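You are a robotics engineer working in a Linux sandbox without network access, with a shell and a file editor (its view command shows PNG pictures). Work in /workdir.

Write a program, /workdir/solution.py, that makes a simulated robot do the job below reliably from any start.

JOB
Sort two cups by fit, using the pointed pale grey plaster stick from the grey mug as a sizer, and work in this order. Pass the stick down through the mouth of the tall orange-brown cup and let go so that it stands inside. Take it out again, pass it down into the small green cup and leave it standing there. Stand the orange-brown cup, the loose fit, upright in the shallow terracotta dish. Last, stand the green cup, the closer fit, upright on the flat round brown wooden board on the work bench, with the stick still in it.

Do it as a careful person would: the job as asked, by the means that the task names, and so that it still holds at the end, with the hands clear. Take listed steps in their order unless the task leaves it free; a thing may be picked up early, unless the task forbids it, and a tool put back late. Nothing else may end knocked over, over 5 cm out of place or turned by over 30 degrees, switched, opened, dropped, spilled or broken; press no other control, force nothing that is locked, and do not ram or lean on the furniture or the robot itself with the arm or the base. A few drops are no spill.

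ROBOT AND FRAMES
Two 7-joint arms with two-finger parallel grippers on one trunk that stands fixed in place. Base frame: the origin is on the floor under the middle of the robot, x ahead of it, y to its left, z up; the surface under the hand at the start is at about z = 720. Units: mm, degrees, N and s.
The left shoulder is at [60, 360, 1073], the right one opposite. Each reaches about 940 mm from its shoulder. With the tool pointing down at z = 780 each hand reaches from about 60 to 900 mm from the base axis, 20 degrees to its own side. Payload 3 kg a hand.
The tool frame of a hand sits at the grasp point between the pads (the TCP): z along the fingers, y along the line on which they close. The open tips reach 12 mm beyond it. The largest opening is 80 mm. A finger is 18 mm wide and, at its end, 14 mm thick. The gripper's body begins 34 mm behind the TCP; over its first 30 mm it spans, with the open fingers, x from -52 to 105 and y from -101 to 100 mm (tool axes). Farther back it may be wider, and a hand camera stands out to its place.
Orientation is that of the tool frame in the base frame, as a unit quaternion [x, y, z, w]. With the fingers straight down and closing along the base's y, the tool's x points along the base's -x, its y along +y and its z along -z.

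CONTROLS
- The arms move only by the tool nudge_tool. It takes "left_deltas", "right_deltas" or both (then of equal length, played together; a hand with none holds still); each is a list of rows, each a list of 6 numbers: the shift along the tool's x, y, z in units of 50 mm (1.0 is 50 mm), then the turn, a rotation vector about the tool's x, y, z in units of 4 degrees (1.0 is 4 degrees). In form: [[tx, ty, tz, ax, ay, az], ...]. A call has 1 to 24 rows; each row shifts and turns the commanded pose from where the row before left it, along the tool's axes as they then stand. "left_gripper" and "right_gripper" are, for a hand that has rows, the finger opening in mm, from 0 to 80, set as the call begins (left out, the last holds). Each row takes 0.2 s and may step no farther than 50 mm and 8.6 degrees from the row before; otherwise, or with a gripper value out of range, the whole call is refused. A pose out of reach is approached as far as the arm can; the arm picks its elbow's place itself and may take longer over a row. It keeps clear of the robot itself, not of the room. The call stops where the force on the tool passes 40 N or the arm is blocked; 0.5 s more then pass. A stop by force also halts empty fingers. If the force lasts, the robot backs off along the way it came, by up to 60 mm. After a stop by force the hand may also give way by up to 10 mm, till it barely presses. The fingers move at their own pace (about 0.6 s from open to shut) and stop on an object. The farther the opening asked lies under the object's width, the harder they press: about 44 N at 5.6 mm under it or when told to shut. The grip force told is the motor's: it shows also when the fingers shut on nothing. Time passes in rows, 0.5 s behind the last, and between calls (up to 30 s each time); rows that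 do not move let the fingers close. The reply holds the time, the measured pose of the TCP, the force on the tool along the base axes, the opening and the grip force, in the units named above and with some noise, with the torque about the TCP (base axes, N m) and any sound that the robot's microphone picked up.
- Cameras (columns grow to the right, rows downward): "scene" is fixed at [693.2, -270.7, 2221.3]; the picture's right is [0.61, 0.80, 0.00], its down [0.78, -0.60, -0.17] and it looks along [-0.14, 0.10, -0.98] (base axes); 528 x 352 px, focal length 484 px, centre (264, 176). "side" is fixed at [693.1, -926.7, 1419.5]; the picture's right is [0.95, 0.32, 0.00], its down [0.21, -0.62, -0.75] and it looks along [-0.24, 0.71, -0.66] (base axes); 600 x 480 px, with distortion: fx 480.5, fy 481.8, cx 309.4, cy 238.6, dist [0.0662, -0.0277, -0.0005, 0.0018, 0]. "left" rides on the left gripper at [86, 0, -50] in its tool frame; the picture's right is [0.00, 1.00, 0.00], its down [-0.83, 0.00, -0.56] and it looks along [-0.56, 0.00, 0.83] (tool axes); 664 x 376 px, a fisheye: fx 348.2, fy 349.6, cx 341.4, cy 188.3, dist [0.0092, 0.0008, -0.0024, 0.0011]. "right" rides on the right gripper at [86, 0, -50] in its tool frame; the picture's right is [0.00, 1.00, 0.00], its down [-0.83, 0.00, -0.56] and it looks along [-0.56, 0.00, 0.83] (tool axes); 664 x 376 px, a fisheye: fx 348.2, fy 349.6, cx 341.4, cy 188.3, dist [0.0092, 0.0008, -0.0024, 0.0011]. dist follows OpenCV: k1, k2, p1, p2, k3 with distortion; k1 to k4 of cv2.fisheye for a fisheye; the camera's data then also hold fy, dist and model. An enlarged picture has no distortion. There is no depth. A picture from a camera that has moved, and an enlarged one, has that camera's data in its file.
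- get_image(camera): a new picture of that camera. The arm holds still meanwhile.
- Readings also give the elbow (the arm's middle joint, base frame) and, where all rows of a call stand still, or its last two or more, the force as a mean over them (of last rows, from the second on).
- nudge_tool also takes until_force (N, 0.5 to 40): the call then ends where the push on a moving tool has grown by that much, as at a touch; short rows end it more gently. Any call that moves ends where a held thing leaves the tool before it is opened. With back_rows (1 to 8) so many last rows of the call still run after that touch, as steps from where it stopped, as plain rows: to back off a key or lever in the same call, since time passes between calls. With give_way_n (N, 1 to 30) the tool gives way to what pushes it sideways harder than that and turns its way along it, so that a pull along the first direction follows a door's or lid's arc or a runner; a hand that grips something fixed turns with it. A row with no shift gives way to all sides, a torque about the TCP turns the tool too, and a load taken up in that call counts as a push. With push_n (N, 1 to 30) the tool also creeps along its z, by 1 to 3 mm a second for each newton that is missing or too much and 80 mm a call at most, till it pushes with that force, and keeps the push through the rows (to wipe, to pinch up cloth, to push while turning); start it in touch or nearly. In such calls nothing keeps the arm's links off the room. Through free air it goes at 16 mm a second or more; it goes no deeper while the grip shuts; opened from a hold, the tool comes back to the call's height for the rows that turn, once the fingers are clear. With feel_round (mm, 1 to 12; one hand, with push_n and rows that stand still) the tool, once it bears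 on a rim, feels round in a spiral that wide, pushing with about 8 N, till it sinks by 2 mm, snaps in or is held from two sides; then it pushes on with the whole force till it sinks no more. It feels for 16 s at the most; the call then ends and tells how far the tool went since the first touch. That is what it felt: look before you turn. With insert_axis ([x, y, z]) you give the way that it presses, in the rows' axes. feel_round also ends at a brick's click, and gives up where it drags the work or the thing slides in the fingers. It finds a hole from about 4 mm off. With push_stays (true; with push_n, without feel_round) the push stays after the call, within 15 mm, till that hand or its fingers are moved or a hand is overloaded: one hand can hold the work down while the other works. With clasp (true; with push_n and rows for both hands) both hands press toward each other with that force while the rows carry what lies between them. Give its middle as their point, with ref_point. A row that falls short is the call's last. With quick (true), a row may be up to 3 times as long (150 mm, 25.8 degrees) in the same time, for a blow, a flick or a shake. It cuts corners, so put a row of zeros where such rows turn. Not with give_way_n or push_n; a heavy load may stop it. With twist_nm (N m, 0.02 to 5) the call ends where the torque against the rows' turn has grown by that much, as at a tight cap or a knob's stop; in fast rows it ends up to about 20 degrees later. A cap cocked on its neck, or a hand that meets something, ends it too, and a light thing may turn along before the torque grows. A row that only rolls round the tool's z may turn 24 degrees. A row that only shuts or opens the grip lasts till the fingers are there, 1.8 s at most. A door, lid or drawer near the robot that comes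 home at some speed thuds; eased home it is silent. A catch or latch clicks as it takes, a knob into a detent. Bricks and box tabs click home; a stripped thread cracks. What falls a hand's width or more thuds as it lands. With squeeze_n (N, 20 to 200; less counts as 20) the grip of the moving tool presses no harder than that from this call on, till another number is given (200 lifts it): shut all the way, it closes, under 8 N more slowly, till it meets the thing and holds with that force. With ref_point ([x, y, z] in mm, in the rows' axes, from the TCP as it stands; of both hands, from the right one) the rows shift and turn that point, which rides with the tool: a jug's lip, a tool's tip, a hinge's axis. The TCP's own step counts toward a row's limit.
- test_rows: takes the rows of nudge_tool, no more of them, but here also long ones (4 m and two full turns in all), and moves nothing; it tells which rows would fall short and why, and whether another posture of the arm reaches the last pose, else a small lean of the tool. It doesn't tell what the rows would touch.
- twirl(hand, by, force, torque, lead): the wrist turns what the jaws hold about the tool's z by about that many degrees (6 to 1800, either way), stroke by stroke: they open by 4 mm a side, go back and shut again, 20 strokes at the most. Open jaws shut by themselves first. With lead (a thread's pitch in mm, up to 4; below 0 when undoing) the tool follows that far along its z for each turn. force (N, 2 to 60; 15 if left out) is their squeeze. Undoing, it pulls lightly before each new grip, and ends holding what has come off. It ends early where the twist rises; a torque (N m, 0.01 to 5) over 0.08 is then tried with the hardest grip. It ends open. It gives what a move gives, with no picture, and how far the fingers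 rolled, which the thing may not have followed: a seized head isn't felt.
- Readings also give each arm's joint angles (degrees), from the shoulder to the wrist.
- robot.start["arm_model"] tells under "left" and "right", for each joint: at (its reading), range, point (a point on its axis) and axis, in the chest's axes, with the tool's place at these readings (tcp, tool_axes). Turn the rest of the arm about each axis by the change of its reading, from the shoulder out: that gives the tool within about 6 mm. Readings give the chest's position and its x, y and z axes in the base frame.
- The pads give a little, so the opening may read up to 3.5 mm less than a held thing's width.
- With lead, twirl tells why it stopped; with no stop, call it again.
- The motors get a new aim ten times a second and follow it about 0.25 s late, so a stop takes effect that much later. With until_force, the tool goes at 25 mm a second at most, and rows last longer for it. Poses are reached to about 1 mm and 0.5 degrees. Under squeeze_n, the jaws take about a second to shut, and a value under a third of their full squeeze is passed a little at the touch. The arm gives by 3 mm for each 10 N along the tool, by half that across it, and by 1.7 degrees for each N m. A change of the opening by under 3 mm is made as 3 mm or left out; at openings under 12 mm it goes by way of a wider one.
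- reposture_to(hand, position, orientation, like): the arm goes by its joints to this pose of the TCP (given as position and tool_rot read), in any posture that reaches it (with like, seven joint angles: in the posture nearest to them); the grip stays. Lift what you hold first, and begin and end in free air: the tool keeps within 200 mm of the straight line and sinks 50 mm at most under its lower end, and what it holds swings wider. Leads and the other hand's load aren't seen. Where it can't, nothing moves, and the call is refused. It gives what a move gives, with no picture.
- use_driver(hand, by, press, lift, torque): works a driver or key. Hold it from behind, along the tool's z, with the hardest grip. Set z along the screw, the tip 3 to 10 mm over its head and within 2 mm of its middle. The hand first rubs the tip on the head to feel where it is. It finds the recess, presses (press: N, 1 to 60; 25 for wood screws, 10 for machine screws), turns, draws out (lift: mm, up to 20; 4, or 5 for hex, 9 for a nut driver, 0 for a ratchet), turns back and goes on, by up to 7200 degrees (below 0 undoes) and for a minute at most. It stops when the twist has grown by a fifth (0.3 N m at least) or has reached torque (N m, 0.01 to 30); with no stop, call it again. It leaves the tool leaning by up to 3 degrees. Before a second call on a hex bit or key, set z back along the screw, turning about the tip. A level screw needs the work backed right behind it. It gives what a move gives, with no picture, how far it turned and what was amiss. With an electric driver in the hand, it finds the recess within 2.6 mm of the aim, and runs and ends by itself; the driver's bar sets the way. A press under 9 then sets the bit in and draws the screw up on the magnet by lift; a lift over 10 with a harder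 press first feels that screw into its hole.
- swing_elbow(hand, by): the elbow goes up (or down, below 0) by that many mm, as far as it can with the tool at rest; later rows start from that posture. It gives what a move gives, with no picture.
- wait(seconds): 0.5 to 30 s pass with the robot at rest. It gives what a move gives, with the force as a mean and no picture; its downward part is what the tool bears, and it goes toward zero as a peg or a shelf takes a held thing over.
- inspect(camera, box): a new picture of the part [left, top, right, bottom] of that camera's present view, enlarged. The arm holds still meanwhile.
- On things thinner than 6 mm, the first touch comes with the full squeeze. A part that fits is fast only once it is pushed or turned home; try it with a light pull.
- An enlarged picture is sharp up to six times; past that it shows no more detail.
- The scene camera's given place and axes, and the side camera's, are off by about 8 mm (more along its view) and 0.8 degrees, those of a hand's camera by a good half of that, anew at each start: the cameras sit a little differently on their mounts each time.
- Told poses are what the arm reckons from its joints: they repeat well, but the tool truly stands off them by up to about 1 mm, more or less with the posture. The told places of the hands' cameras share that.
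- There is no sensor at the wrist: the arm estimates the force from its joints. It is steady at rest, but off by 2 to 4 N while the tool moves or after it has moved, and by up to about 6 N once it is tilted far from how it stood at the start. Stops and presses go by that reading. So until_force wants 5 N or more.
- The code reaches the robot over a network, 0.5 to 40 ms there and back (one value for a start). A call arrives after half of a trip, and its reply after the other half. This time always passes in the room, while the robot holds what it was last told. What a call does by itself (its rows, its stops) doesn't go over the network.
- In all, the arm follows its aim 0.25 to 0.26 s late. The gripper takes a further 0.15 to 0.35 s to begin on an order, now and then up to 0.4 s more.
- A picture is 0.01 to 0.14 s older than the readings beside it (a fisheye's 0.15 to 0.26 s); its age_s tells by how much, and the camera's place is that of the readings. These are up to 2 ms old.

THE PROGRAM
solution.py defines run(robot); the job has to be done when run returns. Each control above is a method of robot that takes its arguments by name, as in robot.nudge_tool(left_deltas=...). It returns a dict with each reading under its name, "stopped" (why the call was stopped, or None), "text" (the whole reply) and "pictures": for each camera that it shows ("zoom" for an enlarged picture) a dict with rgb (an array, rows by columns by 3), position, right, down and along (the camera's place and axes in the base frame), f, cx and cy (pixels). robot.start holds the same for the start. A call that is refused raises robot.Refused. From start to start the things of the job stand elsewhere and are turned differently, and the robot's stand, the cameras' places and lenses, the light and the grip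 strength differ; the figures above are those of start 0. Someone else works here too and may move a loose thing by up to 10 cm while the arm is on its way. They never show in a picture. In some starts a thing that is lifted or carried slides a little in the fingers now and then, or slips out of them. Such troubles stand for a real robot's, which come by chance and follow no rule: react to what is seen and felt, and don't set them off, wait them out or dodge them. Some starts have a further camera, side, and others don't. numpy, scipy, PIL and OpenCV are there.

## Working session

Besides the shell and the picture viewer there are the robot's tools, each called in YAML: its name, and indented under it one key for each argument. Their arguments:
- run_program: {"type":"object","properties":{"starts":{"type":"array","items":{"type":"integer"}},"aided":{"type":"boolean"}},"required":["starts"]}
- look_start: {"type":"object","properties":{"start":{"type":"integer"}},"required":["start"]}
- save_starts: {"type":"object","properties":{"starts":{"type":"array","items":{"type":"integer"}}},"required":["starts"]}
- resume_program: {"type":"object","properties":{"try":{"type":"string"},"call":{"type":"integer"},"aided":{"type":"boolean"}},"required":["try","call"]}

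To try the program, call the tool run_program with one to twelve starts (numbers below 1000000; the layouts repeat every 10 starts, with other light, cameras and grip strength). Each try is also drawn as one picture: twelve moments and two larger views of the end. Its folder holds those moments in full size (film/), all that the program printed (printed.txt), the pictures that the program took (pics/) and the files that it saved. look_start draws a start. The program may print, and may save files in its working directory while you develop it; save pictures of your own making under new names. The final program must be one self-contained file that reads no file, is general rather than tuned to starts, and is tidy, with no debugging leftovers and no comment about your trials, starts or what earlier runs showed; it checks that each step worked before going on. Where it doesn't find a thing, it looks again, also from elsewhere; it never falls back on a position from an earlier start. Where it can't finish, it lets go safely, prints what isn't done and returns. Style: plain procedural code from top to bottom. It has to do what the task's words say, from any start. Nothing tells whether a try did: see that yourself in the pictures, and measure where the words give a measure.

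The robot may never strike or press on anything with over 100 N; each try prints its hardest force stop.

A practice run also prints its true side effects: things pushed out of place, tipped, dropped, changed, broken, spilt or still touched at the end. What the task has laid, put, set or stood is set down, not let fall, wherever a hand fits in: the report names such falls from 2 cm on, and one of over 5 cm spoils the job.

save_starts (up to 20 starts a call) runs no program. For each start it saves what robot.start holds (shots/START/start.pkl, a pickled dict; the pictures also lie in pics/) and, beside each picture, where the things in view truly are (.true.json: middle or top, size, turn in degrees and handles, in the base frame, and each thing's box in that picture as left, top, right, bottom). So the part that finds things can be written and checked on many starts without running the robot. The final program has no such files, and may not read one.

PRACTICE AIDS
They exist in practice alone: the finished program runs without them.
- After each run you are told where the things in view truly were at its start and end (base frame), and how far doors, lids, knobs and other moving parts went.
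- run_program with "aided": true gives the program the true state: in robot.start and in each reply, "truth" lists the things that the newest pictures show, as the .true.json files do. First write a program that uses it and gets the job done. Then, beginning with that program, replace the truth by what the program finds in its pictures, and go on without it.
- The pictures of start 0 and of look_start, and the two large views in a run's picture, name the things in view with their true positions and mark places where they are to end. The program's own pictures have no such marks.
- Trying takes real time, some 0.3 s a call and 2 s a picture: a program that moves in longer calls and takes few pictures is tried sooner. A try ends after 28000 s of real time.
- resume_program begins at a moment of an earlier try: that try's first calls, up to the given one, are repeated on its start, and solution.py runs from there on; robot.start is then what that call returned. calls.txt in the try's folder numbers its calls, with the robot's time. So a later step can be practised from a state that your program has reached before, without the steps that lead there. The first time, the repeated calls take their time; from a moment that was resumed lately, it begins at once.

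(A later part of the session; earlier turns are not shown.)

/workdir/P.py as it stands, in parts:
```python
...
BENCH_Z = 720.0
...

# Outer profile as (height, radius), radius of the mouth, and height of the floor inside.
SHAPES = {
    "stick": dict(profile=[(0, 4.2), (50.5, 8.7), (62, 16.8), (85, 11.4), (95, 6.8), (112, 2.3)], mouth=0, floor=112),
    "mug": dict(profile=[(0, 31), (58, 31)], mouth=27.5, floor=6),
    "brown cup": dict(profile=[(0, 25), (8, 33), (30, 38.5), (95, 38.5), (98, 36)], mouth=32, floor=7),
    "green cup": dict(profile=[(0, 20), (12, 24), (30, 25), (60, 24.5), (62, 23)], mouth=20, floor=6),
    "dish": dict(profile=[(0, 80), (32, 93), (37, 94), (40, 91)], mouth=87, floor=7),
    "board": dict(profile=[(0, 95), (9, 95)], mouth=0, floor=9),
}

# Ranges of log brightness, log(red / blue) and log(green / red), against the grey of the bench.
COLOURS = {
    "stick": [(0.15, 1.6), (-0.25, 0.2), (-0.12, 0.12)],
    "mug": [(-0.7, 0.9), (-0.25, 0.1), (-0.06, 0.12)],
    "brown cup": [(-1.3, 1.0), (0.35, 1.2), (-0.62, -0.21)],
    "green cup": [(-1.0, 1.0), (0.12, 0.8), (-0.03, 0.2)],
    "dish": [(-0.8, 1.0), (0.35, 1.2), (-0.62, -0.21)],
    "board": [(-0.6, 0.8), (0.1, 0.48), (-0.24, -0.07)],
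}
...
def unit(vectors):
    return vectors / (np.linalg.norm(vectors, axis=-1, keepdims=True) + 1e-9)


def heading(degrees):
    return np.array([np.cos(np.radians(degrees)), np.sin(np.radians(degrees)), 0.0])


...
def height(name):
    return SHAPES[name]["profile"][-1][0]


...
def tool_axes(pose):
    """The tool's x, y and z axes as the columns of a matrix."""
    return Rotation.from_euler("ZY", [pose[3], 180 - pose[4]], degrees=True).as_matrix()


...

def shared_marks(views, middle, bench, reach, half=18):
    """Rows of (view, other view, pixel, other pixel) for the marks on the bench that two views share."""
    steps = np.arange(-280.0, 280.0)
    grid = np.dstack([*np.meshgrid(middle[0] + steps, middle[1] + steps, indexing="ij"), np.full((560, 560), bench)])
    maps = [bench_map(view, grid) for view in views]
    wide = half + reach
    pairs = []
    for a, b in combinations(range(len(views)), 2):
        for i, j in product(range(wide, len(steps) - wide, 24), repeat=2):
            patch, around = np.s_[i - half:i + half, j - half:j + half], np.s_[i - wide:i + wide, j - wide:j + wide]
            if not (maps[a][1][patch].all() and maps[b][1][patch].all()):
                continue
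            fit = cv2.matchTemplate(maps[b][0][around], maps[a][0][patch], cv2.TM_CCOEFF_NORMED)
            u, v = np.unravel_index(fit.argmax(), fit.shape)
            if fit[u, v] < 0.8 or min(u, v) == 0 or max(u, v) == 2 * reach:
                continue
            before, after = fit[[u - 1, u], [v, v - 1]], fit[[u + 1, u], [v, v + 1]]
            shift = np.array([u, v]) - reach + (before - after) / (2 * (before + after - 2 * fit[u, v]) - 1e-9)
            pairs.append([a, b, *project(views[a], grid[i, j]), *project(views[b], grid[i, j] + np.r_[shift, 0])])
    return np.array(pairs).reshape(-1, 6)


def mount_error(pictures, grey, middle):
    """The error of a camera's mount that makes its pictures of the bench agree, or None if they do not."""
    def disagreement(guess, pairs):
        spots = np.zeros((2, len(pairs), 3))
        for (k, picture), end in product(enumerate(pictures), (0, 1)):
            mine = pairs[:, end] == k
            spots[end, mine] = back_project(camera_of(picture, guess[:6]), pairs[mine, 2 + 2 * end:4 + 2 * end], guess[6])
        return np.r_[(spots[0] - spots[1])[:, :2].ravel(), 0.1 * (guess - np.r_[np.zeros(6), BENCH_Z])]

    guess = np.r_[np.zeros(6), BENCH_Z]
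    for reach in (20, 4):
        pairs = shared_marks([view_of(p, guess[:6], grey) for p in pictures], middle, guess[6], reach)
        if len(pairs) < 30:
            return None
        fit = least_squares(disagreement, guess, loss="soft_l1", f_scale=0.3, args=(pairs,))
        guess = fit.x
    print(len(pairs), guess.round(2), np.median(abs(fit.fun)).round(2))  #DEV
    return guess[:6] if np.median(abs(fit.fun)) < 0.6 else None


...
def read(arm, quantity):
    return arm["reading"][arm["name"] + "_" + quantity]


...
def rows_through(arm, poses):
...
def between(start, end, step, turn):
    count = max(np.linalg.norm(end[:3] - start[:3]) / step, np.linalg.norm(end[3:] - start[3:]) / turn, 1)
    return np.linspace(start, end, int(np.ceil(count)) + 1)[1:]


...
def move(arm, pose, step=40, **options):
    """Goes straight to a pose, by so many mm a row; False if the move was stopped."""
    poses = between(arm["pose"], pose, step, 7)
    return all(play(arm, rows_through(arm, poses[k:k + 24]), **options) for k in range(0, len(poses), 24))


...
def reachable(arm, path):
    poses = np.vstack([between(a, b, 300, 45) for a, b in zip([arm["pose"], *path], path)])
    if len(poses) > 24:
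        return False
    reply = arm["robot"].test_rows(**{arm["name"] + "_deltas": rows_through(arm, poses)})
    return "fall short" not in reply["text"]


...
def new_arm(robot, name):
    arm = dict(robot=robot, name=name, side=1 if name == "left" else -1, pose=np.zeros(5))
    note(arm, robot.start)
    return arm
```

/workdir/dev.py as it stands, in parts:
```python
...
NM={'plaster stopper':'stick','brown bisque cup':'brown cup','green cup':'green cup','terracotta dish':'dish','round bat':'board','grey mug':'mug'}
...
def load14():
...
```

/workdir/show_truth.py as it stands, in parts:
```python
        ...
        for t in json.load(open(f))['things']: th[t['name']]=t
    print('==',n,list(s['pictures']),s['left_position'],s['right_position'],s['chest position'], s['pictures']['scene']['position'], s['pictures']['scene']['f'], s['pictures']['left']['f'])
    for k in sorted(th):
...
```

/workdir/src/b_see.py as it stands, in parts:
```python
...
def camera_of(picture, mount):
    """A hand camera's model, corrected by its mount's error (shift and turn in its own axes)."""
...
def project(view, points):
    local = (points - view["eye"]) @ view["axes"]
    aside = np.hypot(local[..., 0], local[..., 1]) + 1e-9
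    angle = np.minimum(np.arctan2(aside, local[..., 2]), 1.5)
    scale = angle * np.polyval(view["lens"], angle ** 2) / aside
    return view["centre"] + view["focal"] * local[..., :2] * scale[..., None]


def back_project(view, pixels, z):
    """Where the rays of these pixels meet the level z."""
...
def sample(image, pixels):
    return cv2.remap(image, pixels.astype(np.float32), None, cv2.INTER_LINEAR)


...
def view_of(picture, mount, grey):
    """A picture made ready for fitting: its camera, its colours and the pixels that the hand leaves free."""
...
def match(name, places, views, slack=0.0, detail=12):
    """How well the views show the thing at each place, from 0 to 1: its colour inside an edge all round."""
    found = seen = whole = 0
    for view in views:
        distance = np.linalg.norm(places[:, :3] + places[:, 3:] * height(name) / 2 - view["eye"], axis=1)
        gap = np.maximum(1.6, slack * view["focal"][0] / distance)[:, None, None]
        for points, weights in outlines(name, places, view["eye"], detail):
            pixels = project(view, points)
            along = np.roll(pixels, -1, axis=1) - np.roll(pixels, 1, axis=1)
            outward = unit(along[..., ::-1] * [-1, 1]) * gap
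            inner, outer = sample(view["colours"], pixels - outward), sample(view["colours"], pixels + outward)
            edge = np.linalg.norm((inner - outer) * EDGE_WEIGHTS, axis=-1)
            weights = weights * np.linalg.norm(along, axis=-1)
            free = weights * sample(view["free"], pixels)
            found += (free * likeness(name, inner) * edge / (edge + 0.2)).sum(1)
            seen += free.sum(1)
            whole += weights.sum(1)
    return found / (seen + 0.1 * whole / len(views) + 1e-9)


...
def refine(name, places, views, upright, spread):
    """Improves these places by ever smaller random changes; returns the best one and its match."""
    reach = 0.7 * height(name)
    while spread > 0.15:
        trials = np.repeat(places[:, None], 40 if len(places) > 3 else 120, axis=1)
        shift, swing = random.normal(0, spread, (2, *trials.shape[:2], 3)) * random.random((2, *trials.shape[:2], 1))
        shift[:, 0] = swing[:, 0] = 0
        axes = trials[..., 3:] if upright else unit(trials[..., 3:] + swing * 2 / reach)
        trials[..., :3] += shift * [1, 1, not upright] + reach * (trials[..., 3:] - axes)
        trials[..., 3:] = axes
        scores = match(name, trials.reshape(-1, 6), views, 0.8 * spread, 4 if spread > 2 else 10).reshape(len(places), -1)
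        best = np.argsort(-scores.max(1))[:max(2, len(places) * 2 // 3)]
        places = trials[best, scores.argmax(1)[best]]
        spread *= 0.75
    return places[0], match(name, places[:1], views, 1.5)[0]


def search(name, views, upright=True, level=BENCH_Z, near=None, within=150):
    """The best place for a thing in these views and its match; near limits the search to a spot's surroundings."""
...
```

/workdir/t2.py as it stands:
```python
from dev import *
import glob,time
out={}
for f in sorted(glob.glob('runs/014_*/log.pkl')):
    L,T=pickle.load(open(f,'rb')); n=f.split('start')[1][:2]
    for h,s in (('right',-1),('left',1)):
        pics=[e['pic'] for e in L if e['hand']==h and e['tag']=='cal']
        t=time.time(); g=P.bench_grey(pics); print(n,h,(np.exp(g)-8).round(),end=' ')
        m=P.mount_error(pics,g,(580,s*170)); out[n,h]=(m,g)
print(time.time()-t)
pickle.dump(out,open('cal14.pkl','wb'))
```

View /workdir/view/a.png

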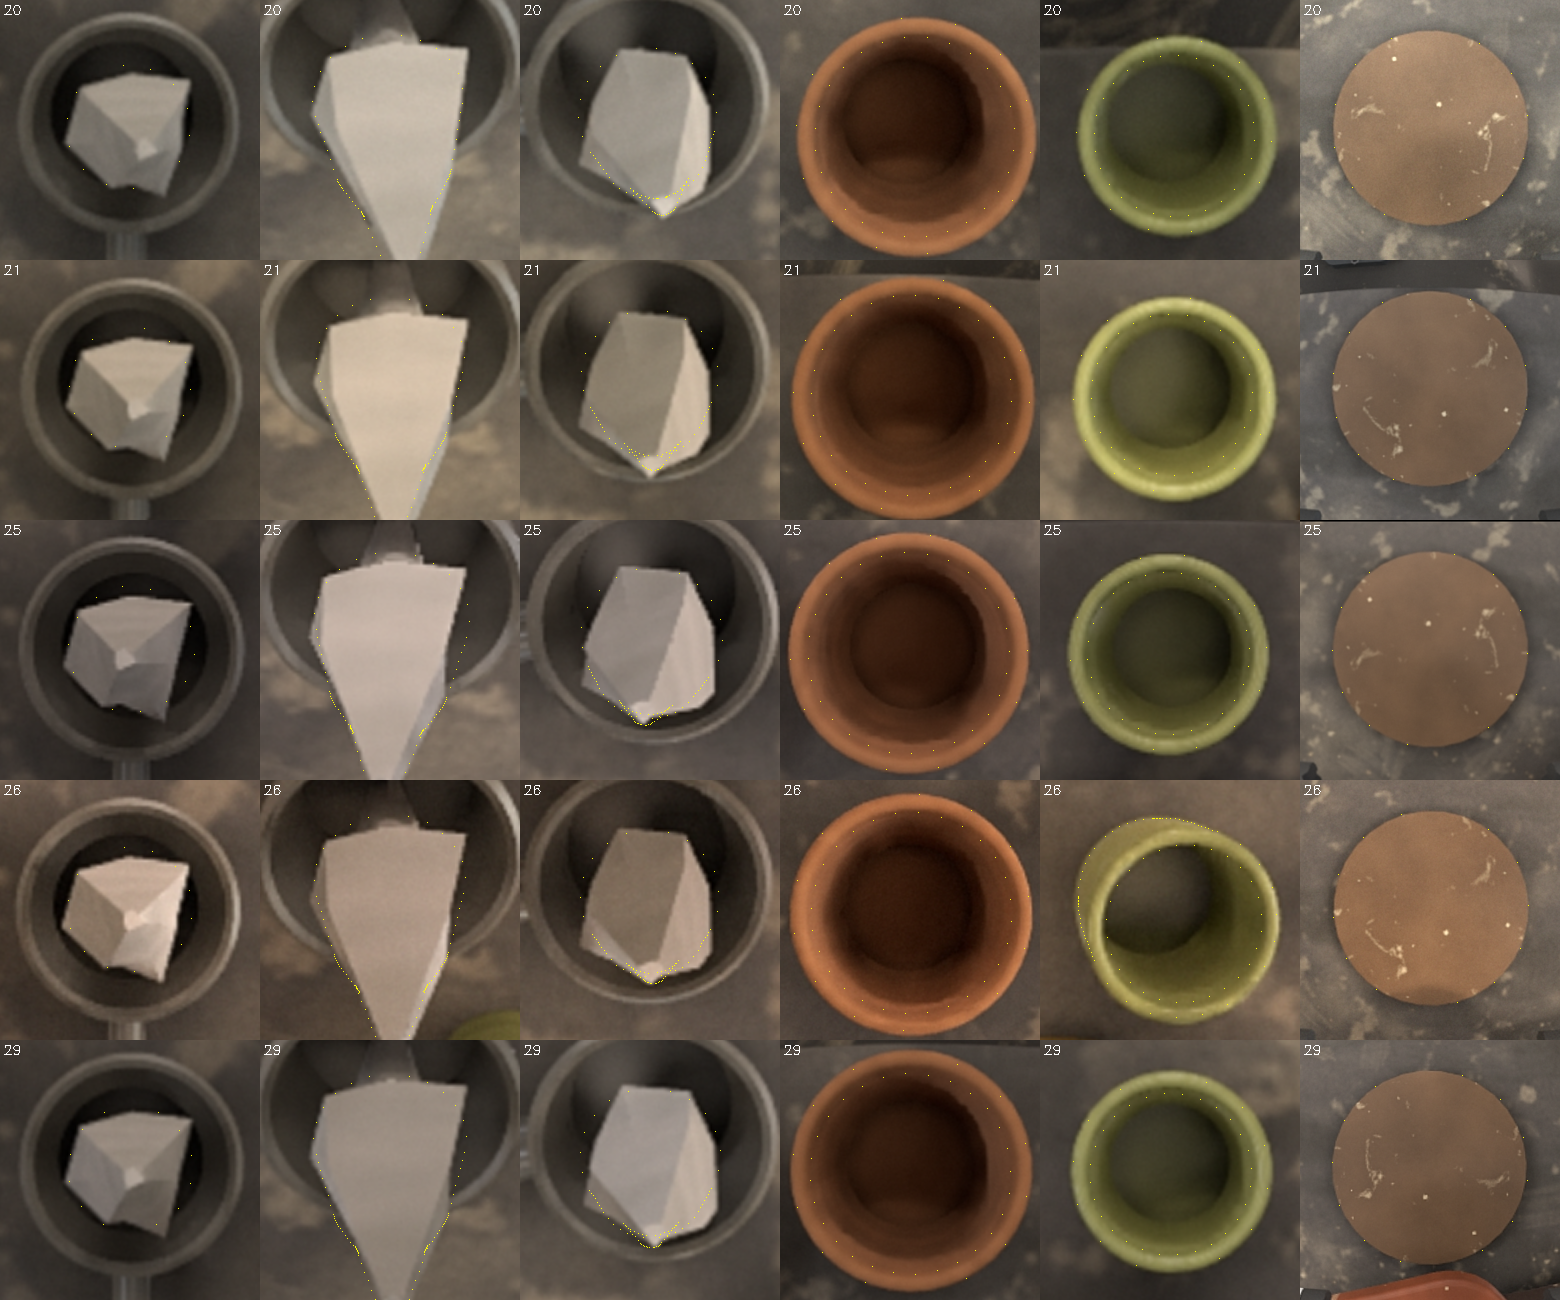

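```bash
cd /workdir && python - <<'E'
s=open('src/c_cal.py').read()
s=s.replace("def shared_marks(views, middle, bench, reach, half=18):","def shared_marks(views, middle, reach, half=18):").replace("np.full((560, 560), bench)","np.full((560, 560), BENCH_Z)")
s=s[:s.index("def mount_error")]+'''def mount_error(pictures, grey, middle):
    """The error of a camera's mount that makes its pictures of the bench agree, or None if they do not."""
    def disagreement(mount, pairs):
        spots = np.zeros((2, len(pairs), 3))
        for (k, picture), end in product(enumerate(pictures), (0, 1)):
            mine = pairs[:, end] == k
            spots[end, mine] = back_project(camera_of(picture, mount), pairs[mine, 2 + 2 * end:4 + 2 * end], BENCH_Z)
        return (spots[0] - spots[1])[:, :2].ravel()

    mount = np.zeros(6)
    for reach in (24, 4):
        pairs = shared_marks([view_of(p, mount, grey) for p in pictures], middle, reach)
        if len(pairs) < 30:
            return None
        fit = least_squares(disagreement, mount, loss="soft_l1", f_scale=0.3, args=(pairs,))
        mount = fit.x
    print("cal", len(pairs), mount.round(2), np.median(abs(fit.fun)).round(2))  #DEV
    return mount if np.median(abs(fit.fun)) < 0.6 else None
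'''
open('src/c_cal.py','w').write(s)
s=open('src/b_see.py').read()
s=s.replace("""        gap = np.maximum(1.6, slack * view["focal"][0] / distance)[:, None, None]
""","""        gap = np.hypot(1.5, np.hypot(slack, SHAPES[name]["rough"]) * view["focal"][0] / distance)[:, None, None]
""").replace("""            outward = unit(along[..., ::-1] * [-1, 1]) * gap
""","""            outward = unit(along[..., ::-1] * [-1, 1]) * gap * np.resize([0.6, 1.0, 1.4], (pixels.shape[1], 1))
""").replace("views, 1.5)[0]","views)[0]").replace("4 if spread > 2 else 10","4 if spread > 2 else 16")
open('src/b_see.py','w').write(s)
s=open('src/a_head.py').read()
s=s.replace("floor=112)","floor=112, rough=2.0)")
for k in ("floor=6)","floor=7)","floor=9)"): s=s.replace(k,k[:-1]+", rough=0.7)")
s=s.replace('"stick": [(0.15, 1.6), (-0.25, 0.2), (-0.12, 0.12)]','"stick": [(0.05, 1.6), (-0.25, 0.14), (-0.09, 0.12)]').replace("(-0.6, 0.8), (0.1, 0.48), (-0.24, -0.07)","(-0.8, 0.8), (0.1, 0.52), (-0.26, -0.06)")
open('src/a_head.py','w').write(s)
E
cat src/a_head.py src/b_see.py src/c_cal.py src/d_move.py > P.py; python t2.py | cut -c1-90 | tail -8
cat > t5.py <<'E'
from dev import *
from scipy.optimize import minimize
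D=load14()
def opt(name,key,build,x0,z=720):
    data=[]
    for n,(L,T) in D.items():
        if n=='23' and 'brown' in key: continue
        pl=np.r_[T[key if name!='mug' else 'plaster stopper'][:2],z,0,0,1.]
        for e in L:
            uv=P.project(e['v'],pl[:3]+[0,0,P.height(name)/2]); d=np.linalg.norm(e['v']['eye']-pl[:3])
            if 40<uv[0]<620 and 10<uv[1]<300 and d<420: data.append((pl[None],[e['v']]))
    def f(x):
        build(x); return -np.mean([P.match(name,p,v,detail=6)[0] for p,v in data])
    s0=f(np.array(x0,float))
    r=minimize(f,x0,method='Nelder-Mead',options=dict(initial_simplex=np.vstack([x0,x0+1.5*np.eye(len(x0))]),maxfev=160))
    print(name,len(data),round(s0,3),round(r.fun,3),r.x.round(1),flush=True)
def setp(n,p,m=None):
    P.SHAPES[n]['profile']=p
    if m: P.SHAPES[n]['mouth']=m
opt('brown cup','brown bisque cup',lambda x:setp('brown cup',[(0,x[0]),(12,x[1]),(40,x[2]),(94,x[3]),(98,x[4])],x[5]),[28,36,38.5,38.5,36,32.])
opt('green cup','green cup',lambda x:setp('green cup',[(0,x[0]),(15,x[1]),(59,x[2]),(62,x[3])],x[4]),[20,24.5,24.5,23,20.])
opt('dish','terracotta dish',lambda x:setp('dish',[(0,x[0]),(x[1],x[2]),(40,x[3])],x[4]),[80,33,93.5,90,86.])
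opt('mug','grey mug',lambda x:setp('mug',[(0,x[0]),(58,x[1])],x[2]),[31,31,27.5])
opt('stick','plaster stopper',lambda x:setp('stick',[(0,4.2),(50.5,8.7),(62,x[0]),(85,x[1]),(95,x[2]),(112,x[3])]),[16.8,11.4,6.8,2.3],726)
E
python t5.py
```

```text
26 left [97. 86. 75.] cal 1008 [ 3.8  -0.45 -2.71 -0.06  0.18 -0.08] 0.22
27 right [98. 82. 68.] cal 795 [-0.53 -4.92  5.79 -0.16  0.34  0.12] 0.17
27 left [108.  93.  79.] cal 932 [-1.29 -5.91 -6.59  0.53 -0.33  0.05] 0.17
28 right [84. 74. 68.] cal 681 [ 2.1   4.64  8.37  0.12 -0.27  0.12] 0.21
28 left [99. 92. 84.] cal 1216 [ 3.24  1.44 -6.44 -0.35 -0.33  0.11] 0.14
29 right [72. 65. 59.] cal 321 [-1.01  2.01  4.43 -0.08  0.32  0.57] 0.18
29 left [96. 88. 80.] cal 1174 [ -4.3   -1.45 -10.57  -0.19   0.48   0.17] 0.32
1.3768510818481445
brown cup 68 -0.501 -0.585 [29.1 37.3 37.9 38.9 36.9 34.1]
green cup 102 -0.536 -0.587 [22.  25.1 25.1 24.2 20.8]
dish 25 -0.413 -0.586 [73.8 34.7 95.4 91.5 88.3]
mug 124 -0.399 -0.435 [29.3 32.2 27.8]
stick 99 -0.493 -0.56 [15.4 12.6  8.8  1.9]
```

```bash
cd /workdir && python - <<'E'
s=open('src/a_head.py').read()
i=s.index('# Outer profile'); j=s.index('# Ranges of log')
s=s[:i]+'''# Outer profile as (height, radius), radius of the mouth, height of the floor inside, and how far from round it is.
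SHAPES = {
    "stick": dict(profile=[(0, 4.2), (50.5, 8.7), (62, 16), (85, 12.3), (112, 2)], mouth=0, floor=112, rough=2.0),
    "mug": dict(profile=[(0, 30), (58, 31.5)], mouth=27.7, floor=6, rough=0.7),
    "brown cup": dict(profile=[(0, 29), (12, 37), (94, 39), (98, 37)], mouth=33.8, floor=7, rough=0.7),
    "green cup": dict(profile=[(0, 22), (15, 25), (59, 25), (62, 24)], mouth=20.8, floor=6, rough=0.7),
    "dish": dict(profile=[(0, 74), (34, 94.5), (40, 91.5)], mouth=88, floor=7, rough=0.7),
    "board": dict(profile=[(0, 95), (9, 95)], mouth=0, floor=9, rough=0.7),
}

'''+s[j:]
open('src/a_head.py','w').write(s)
E
cat src/a_head.py src/b_see.py src/c_cal.py src/d_move.py > P.py
cat > t6.py <<'E'
from dev import *
from scipy.optimize import least_squares
import glob
def cal2(pics,g,mid,m):
    pairs=P.shared_marks([P.view_of(p,m,g) for p in pics],mid,5)
    def res(x):
        sp=np.zeros((2,len(pairs),3))
        for k,p in enumerate(pics):
            for e in (0,1):
                mi=pairs[:,e]==k; sp[e,mi]=P.back_project(P.camera_of(p,x[:6]),pairs[mi,2+2*e:4+2*e],720+x[6])
        return (sp[0]-sp[1])[:,:2].ravel()
    return least_squares(res,np.r_[m,0],loss='soft_l1',f_scale=0.3).x
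cal=pickle.load(open('cal14.pkl','rb')); D=load14(); R={0:[],1:[]}
for n,(L,T) in D.items():
    for h,s in (('right',-1),('left',1)):
        m,g=cal[n,h]; x=cal2([e['pic'] for e in L if e['hand']==h and e['tag']=='cal'],g,(580,s*170),m)
        line=f'{n} {h[0]} dz {x[6]:.1f}'
        for var in (0,1):
            E=[]
            for e in L:
                if e['hand']==h and e['tag'] in ('brown bisque cup','green cup'):
                    v=e['v']
                    if var: v=P.view_of(e['pic'],x[:6],g); v['eye']=v['eye']-[0,0,x[6]]
                    pl,sc=P.refine(NM[e['tag']],np.r_[T[e['tag']][:2],720,0,0,1][None],[v],True,2); E.append(pl[:2]-T[e['tag']][:2])
            E=np.array(E); R[var].append(E); line+='  | '+' '.join(f'{a:.1f},{b:.1f}' for a,b in E)
        if abs(x[6])>0.7: print(line)
for var in (0,1):
    A=np.vstack(R[var]); Dd=A[::2]-A[1::2]; print(var,'rms',np.sqrt((A**2).mean(0)).round(2),'max',abs(A).max(0).round(1),'pair',np.sqrt((Dd**2).mean(0)).round(2),'obl',np.sqrt((A[1::2]**2).mean(0)).round(2),A[1::2].mean(0).round(2))
E
python t6.py
```

```text
21 r dz 1.9  | 0.8,0.6 0.5,0.5 0.4,0.7 0.7,0.7  | 1.3,0.7 0.2,0.6 0.9,0.8 0.4,0.8
26 l dz -0.9  | 0.2,0.1 0.0,0.1  | 0.1,0.2 0.2,0.3
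28 r dz -0.9  | 0.5,0.8 -0.2,0.5 0.5,0.2 -0.0,0.9  | 0.2,0.7 -0.0,0.4 0.4,0.1 0.2,0.8
29 l dz -1.7  | -0.7,-0.5 -1.3,-0.4  | -1.2,-0.3 -1.1,-0.2
0 rms [0.5  0.49] max [1.3 1.2] pair [0.42 0.24] obl [0.54 0.46] [-0.21  0.19]
1 rms [0.52 0.49] max [1.3 1.2] pair [0.41 0.24] obl [0.52 0.47] [-0.2  0.2]
```

```bash
cd /workdir && cat > src/x_reach.py <<'E'

def run(robot):
    arms={n:new_arm(robot,n) for n in ('left','right')}
    for a in arms.values(): move(a,np.array([400,a['side']*450,1100,0,0.]))
    G=[(431,-9),(596,62),(642,-17),(480,46),(666,32),(500,-26),(699,-4),(612,132),(688,85),(558,42),(573,216),(576,473),(708,380),(679,167),(780,60),(400,-90)]
    a=arms['left']
    print('az   '+' '.join(f'{z:4d}' for z in range(-110,71,20)))
    for g in G:
        s=''
        for az in range(-110,71,20):
            c=''
            for t in (62,75):
                end=np.array([*g,772,az-180,-t],float); pre=end.copy(); pre[:3]-=tool_axes(end)[:,2]*70
                hi=pre.copy(); hi[2]=950
                c+='#' if reachable(a,[hi,pre,end]) else '.'
            s+='   '+c
        print(s,g)
    a=arms['right']
    for g in G[:10]+G[-2:]:
        s=''
        for yaw in (-60,0,40,90,130,180):
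            s+=' '+''.join('#' if reachable(a,[np.array([*g,z,yaw,0.]),np.array([*g,815,yaw,0.])]) else '.' for z in (890,935))
        print(s,g)
    end=np.array([642,-17,772,-290,-75.]); print(robot.test_rows(left_deltas=rows_through(arms['left'],between(arms['left']['pose'],end,300,45)))['text'])
E
cat P.py src/x_reach.py > solution.py
```

```text
(no output)
```

run_program:
  starts: [22]
  aided: true

```text
start 22: the program ran to its end; ended at 24 s after 467 calls; force stops 0; side effects: none; picture: runs/015_start22/film.png
truly, at the start (base frame, mm): plaster stopper middle [630.0, -100.0, 782.0], turned -90.0 degrees; brown bisque cup middle [572.0, -296.0, 769.0], turned -82.0 degrees; green cup middle [642.0, -17.0, 751.0], turned 141.0 degrees; terracotta dish middle [632.0, -578.0, 740.0], turned 8.0 degrees; round bat middle [607.0, 241.0, 724.0], turned -33.0 degrees; grey mug middle [649.0, -100.0, 749.0], turned 0.0 degrees; throwing sponge middle [830.0, -90.0, 732.0]; water pail middle [878.0, 308.0, 907.0], turned -90.0 degrees; wooden rib middle [823.0, -199.0, 723.0], turned -78.0 degrees; small porcelain lump middle [950.0, 51.0, 750.0]
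truly, at the end (base frame, mm): plaster stopper middle [630.0, -100.0, 782.0], turned -90.0 degrees; brown bisque cup middle [572.0, -296.0, 769.0], turned -82.0 degrees; green cup middle [642.0, -17.0, 751.0], turned 141.0 degrees; terracotta dish middle [632.0, -578.0, 740.0], turned 8.0 degrees; round bat middle [607.0, 241.0, 724.0], turned -33.0 degrees
az   -110  -90  -70  -50  -30  -10   10   30   50   70
   ..   ##   #.   ..   ##   ##   ##   ##   ##   ## (431, -9)
   ..   ..   ##   #.   ..   ##   ##   ##   ##   ## (596, 62)
   ..   ..   ##   #.   ..   ##   ##   ##   ##   #. (642, -17)
   ..   ##   #.   ..   ..   ##   ##   ##   ##   ## (480, 46)
   ..   ..   ##   #.   ..   ##   ##   ##   ##   #. (666, 32)
   ..   ##   #.   ..   ##   ##   ##   ##   ##   ## (500, -26)
   ..   ..   #.   #.   ..   ##   ##   ##   ##   .. (699, -4)
   ..   ..   ##   #.   ..   ##   ##   ##   ##   ## (612, 132)
   ..   ..   #.   #.   ..   ##   ##   ##   ##   ## (688, 85)
   ..   ..   ##   ..   ..   ##   ##   ##   ##   ## (558, 42)
   ..   ..   #.   #.   ..   ..   ##   ##   ##   ## (573, 216)
   ..   ..   ..   ..   ##   ..   ..   ##   ##   ## (576, 473)
   ..   ..   ..   ..   #.   ..   .#   ##   ##   ## (708, 380)
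   ..   ..   ..   #.   ..   ..   ##   ##   ##   ## (679, 167)
   ..   ..   ..   #.   #.   ##   ##   ##   ##   .. (780, 60)
   ..   ##   ..   ..   ##   ##   ##   ..   ##   ## (400, -90)
 ## ## ## ## ## ## (431, -9)
 ## ## ## ## ## ## (596, 62)
 ## ## ## ## ## ## (642, -17)
 ## ## ## ## ## ## (480, 46)
 ## ## ## ## ## ## (666, 32)
 ## ## ## ## ## ## (500, -26)
 ## ## ## ## ## ## (699, -4)
 ## ## ## ## ## ## (612, 132)
 ## ## ## ## ## ## (688, 85)
 ## ## ## ## ## ## (558, 42)
 .. .. .. .. .. .. (780, 60)
 ## ## ## ## ## ## (400, -90)
left hand would fall short: row 7 (row 7: joint 5, 6 at its end (1 is at the shoulder); short by 60.0 mm and 29.0 degrees; another posture of the arm reaches the last pose)
```

```bash
cd /workdir && cat > t7.py <<'E'
from dev import *
from geo import cam_of,ray
from scipy.spatial.transform import Rotation as R
log=pickle.load(open('runs/004_start11/log.pkl','rb'))
n,r,last=[x for x in log if x[0]=='s'][0]
p=r['pictures']['left']; v=P.camera_of(p,np.zeros(6))
A=R.from_quat(last['right_tool_rot']).as_matrix(); o=np.array(last['right_position'])
print((v['eye']-o)@A)
xs=np.arange(-110,140,.33); zs=np.arange(-280,40,.33)
G=o+xs[None,:,None]*A[:,0]+zs[:,None,None]*A[:,2]
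im=P.sample(p['rgb'][:,:,::-1].copy(),P.project(v,G))
for x in range(-100,140,20):
    cv2.line(im,(int((x+110)/.33),0),(int((x+110)/.33),2000),(0,255,255),1); cv2.putText(im,str(x),(int((x+110)/.33),12),0,.4,(0,0,255),1)
for z in range(-260,40,20):
    cv2.line(im,(0,int((z+280)/.33)),(2000,int((z+280)/.33)),(0,255,255),1); cv2.putText(im,str(z),(0,int((z+280)/.33)),0,.4,(0,0,255),1)
cv2.imwrite('view/a.png',im)
E
python t7.py
```

```text
[  0.17278065 390.52721935  13.21934556]
```

View /workdir/view/a.png

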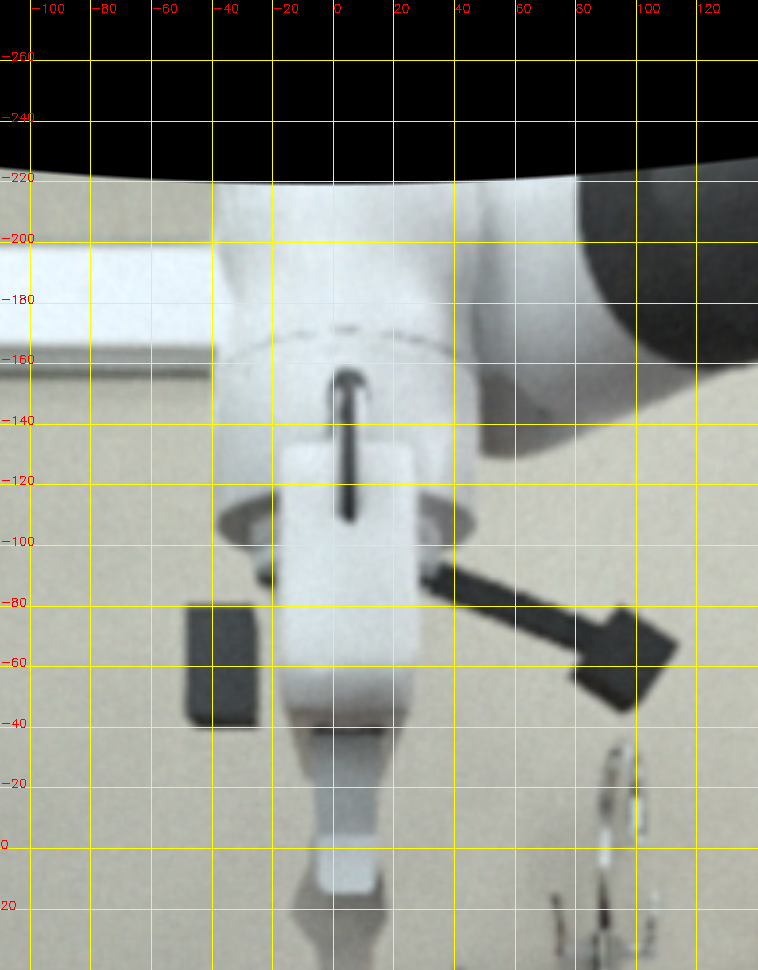

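```bash
cd /workdir && cat > t8.py <<'E'
from dev import *
D=load14()
P.SHAPES['handle']=dict(profile=[(0,6),(32,6),(36,3)],mouth=0,floor=0,rough=0.7); P.COLOURS['handle']=P.COLOURS['mug']
B=np.arange(-180,180,5)
for n,(L,T) in D.items():
    c=T['plaster stopper'][:2]
    near=[e['v'] for e in L if e['tag']=='plaster stopper']; cal=[e['v'] for e in L if e['tag']=='cal']; gr=[e['v'] for e in L if e['tag']=='green cup']
    line=n
    for V in ([cal[i] for i in (0,1,5,6)],near[1:2],gr[1:2],gr[2:]):
        pl,sc=P.search('mug',V,near=c,within=130); line+=f' | {np.linalg.norm(pl[:2]-c):.1f} {sc:.2f}'
        P.BA=P.BENCH_AREA
        G=np.stack(np.meshgrid(np.arange(-130,130,3.),np.arange(-130,130,3.)),-1).reshape(-1,2); G=G[np.linalg.norm(G,axis=1)>20]
        s=P.match('mug',np.c_[G+c,np.tile([720,0,0,1],(len(G),1))],V,detail=4); line+=f'/{s.max():.2f}'
    H=np.array([np.r_[np.r_[c,764]+33*P.heading(b),P.heading(b)] for b in B])
    for V in (cal,near):
        s=P.match('handle',H,V); line+=f'  H {B[s.argmax()]} {s.max():.2f}/{s[abs(B)>25].max():.2f}'
    # stereo
    V=cal
    def var(z):
        pts=np.array([[np.r_[c,z]+r*P.heading(b)+w*P.heading(b+90) for r in range(40,66,3) for w in (-3,0,3)] for b in B])
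        C=np.array([np.where(P.sample(v['free'],P.project(v,pts))>.99,P.sample(v['colours'],P.project(v,pts))[...,0],np.nan) for v in V])
        return np.nanmean(abs(C-np.nanmedian(C,0)),(0,2))
    s=var(720)-var(766); line+=f'  S {B[s.argmax()]} {s.max():.2f}/{s[abs(B)>25].max():.2f}'
    print(line)
E
python t8.py 2>&1 | grep -v Warn
```

```text
20 | 1.2 0.47/0.32 | 1.0 0.45/0.28 | 1.9 0.45/0.33 | 2.0 0.50/0.39  H -10 0.34/0.23  H 0 0.26/0.21  S 125 0.11/0.11
21 | 1.3 0.45/0.29 | 1.3 0.47/0.34 | 1.4 0.44/0.29 | 0.9 0.44/0.27  H -5 0.32/0.24  H 0 0.29/0.21  S -110 0.11/0.11
22 | 0.7 0.46/0.31 | 0.3 0.51/0.28 | 0.8 0.45/0.28 | 0.6 0.49/0.28  H -5 0.30/0.25  H 0 0.30/0.26  S 45 0.20/0.20
23 | 1.3 0.47/0.29 | 0.9 0.46/0.34 | 3.0 0.46/0.42 | 1.8 0.48/0.30  H -10 0.31/0.23  H 0 0.27/0.22  S -110 0.15/0.15
24 | 0.8 0.50/0.28 | 0.5 0.52/0.33 | 0.4 0.51/0.31 | 0.5 0.52/0.30  H -5 0.34/0.23  H 0 0.31/0.22  S -100 0.07/0.07
25 | 0.8 0.47/0.28 | 0.5 0.48/0.32 | 0.8 0.38/0.27 | 0.5 0.42/0.25  H -5 0.31/0.22  H 0 0.28/0.22  S -110 0.13/0.13
26 | 1.2 0.50/0.32 | 1.2 0.51/0.32 | 39.2 0.17/0.30 | 0.5 0.47/0.38  H -5 0.36/0.26  H 0 0.34/0.22  S -110 0.11/0.11
27 | 0.8 0.45/0.31 | 0.6 0.46/0.29 | 0.7 0.44/0.33 | 0.3 0.41/0.27  H 10 0.33/0.26  H 0 0.25/0.23  S -110 0.08/0.08
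28 | 1.1 0.52/0.30 | 1.2 0.48/0.30 | 1.1 0.46/0.36 | 0.9 0.50/0.45  H -5 0.36/0.26  H 0 0.31/0.21  S 110 0.11/0.11
29 | 1.8 0.46/0.30 | 0.8 0.46/0.37 | 1.2 0.46/0.40 | 1.8 0.48/0.38  H -10 0.32/0.24  H 0 0.28/0.22  S -105 0.15/0.15
```

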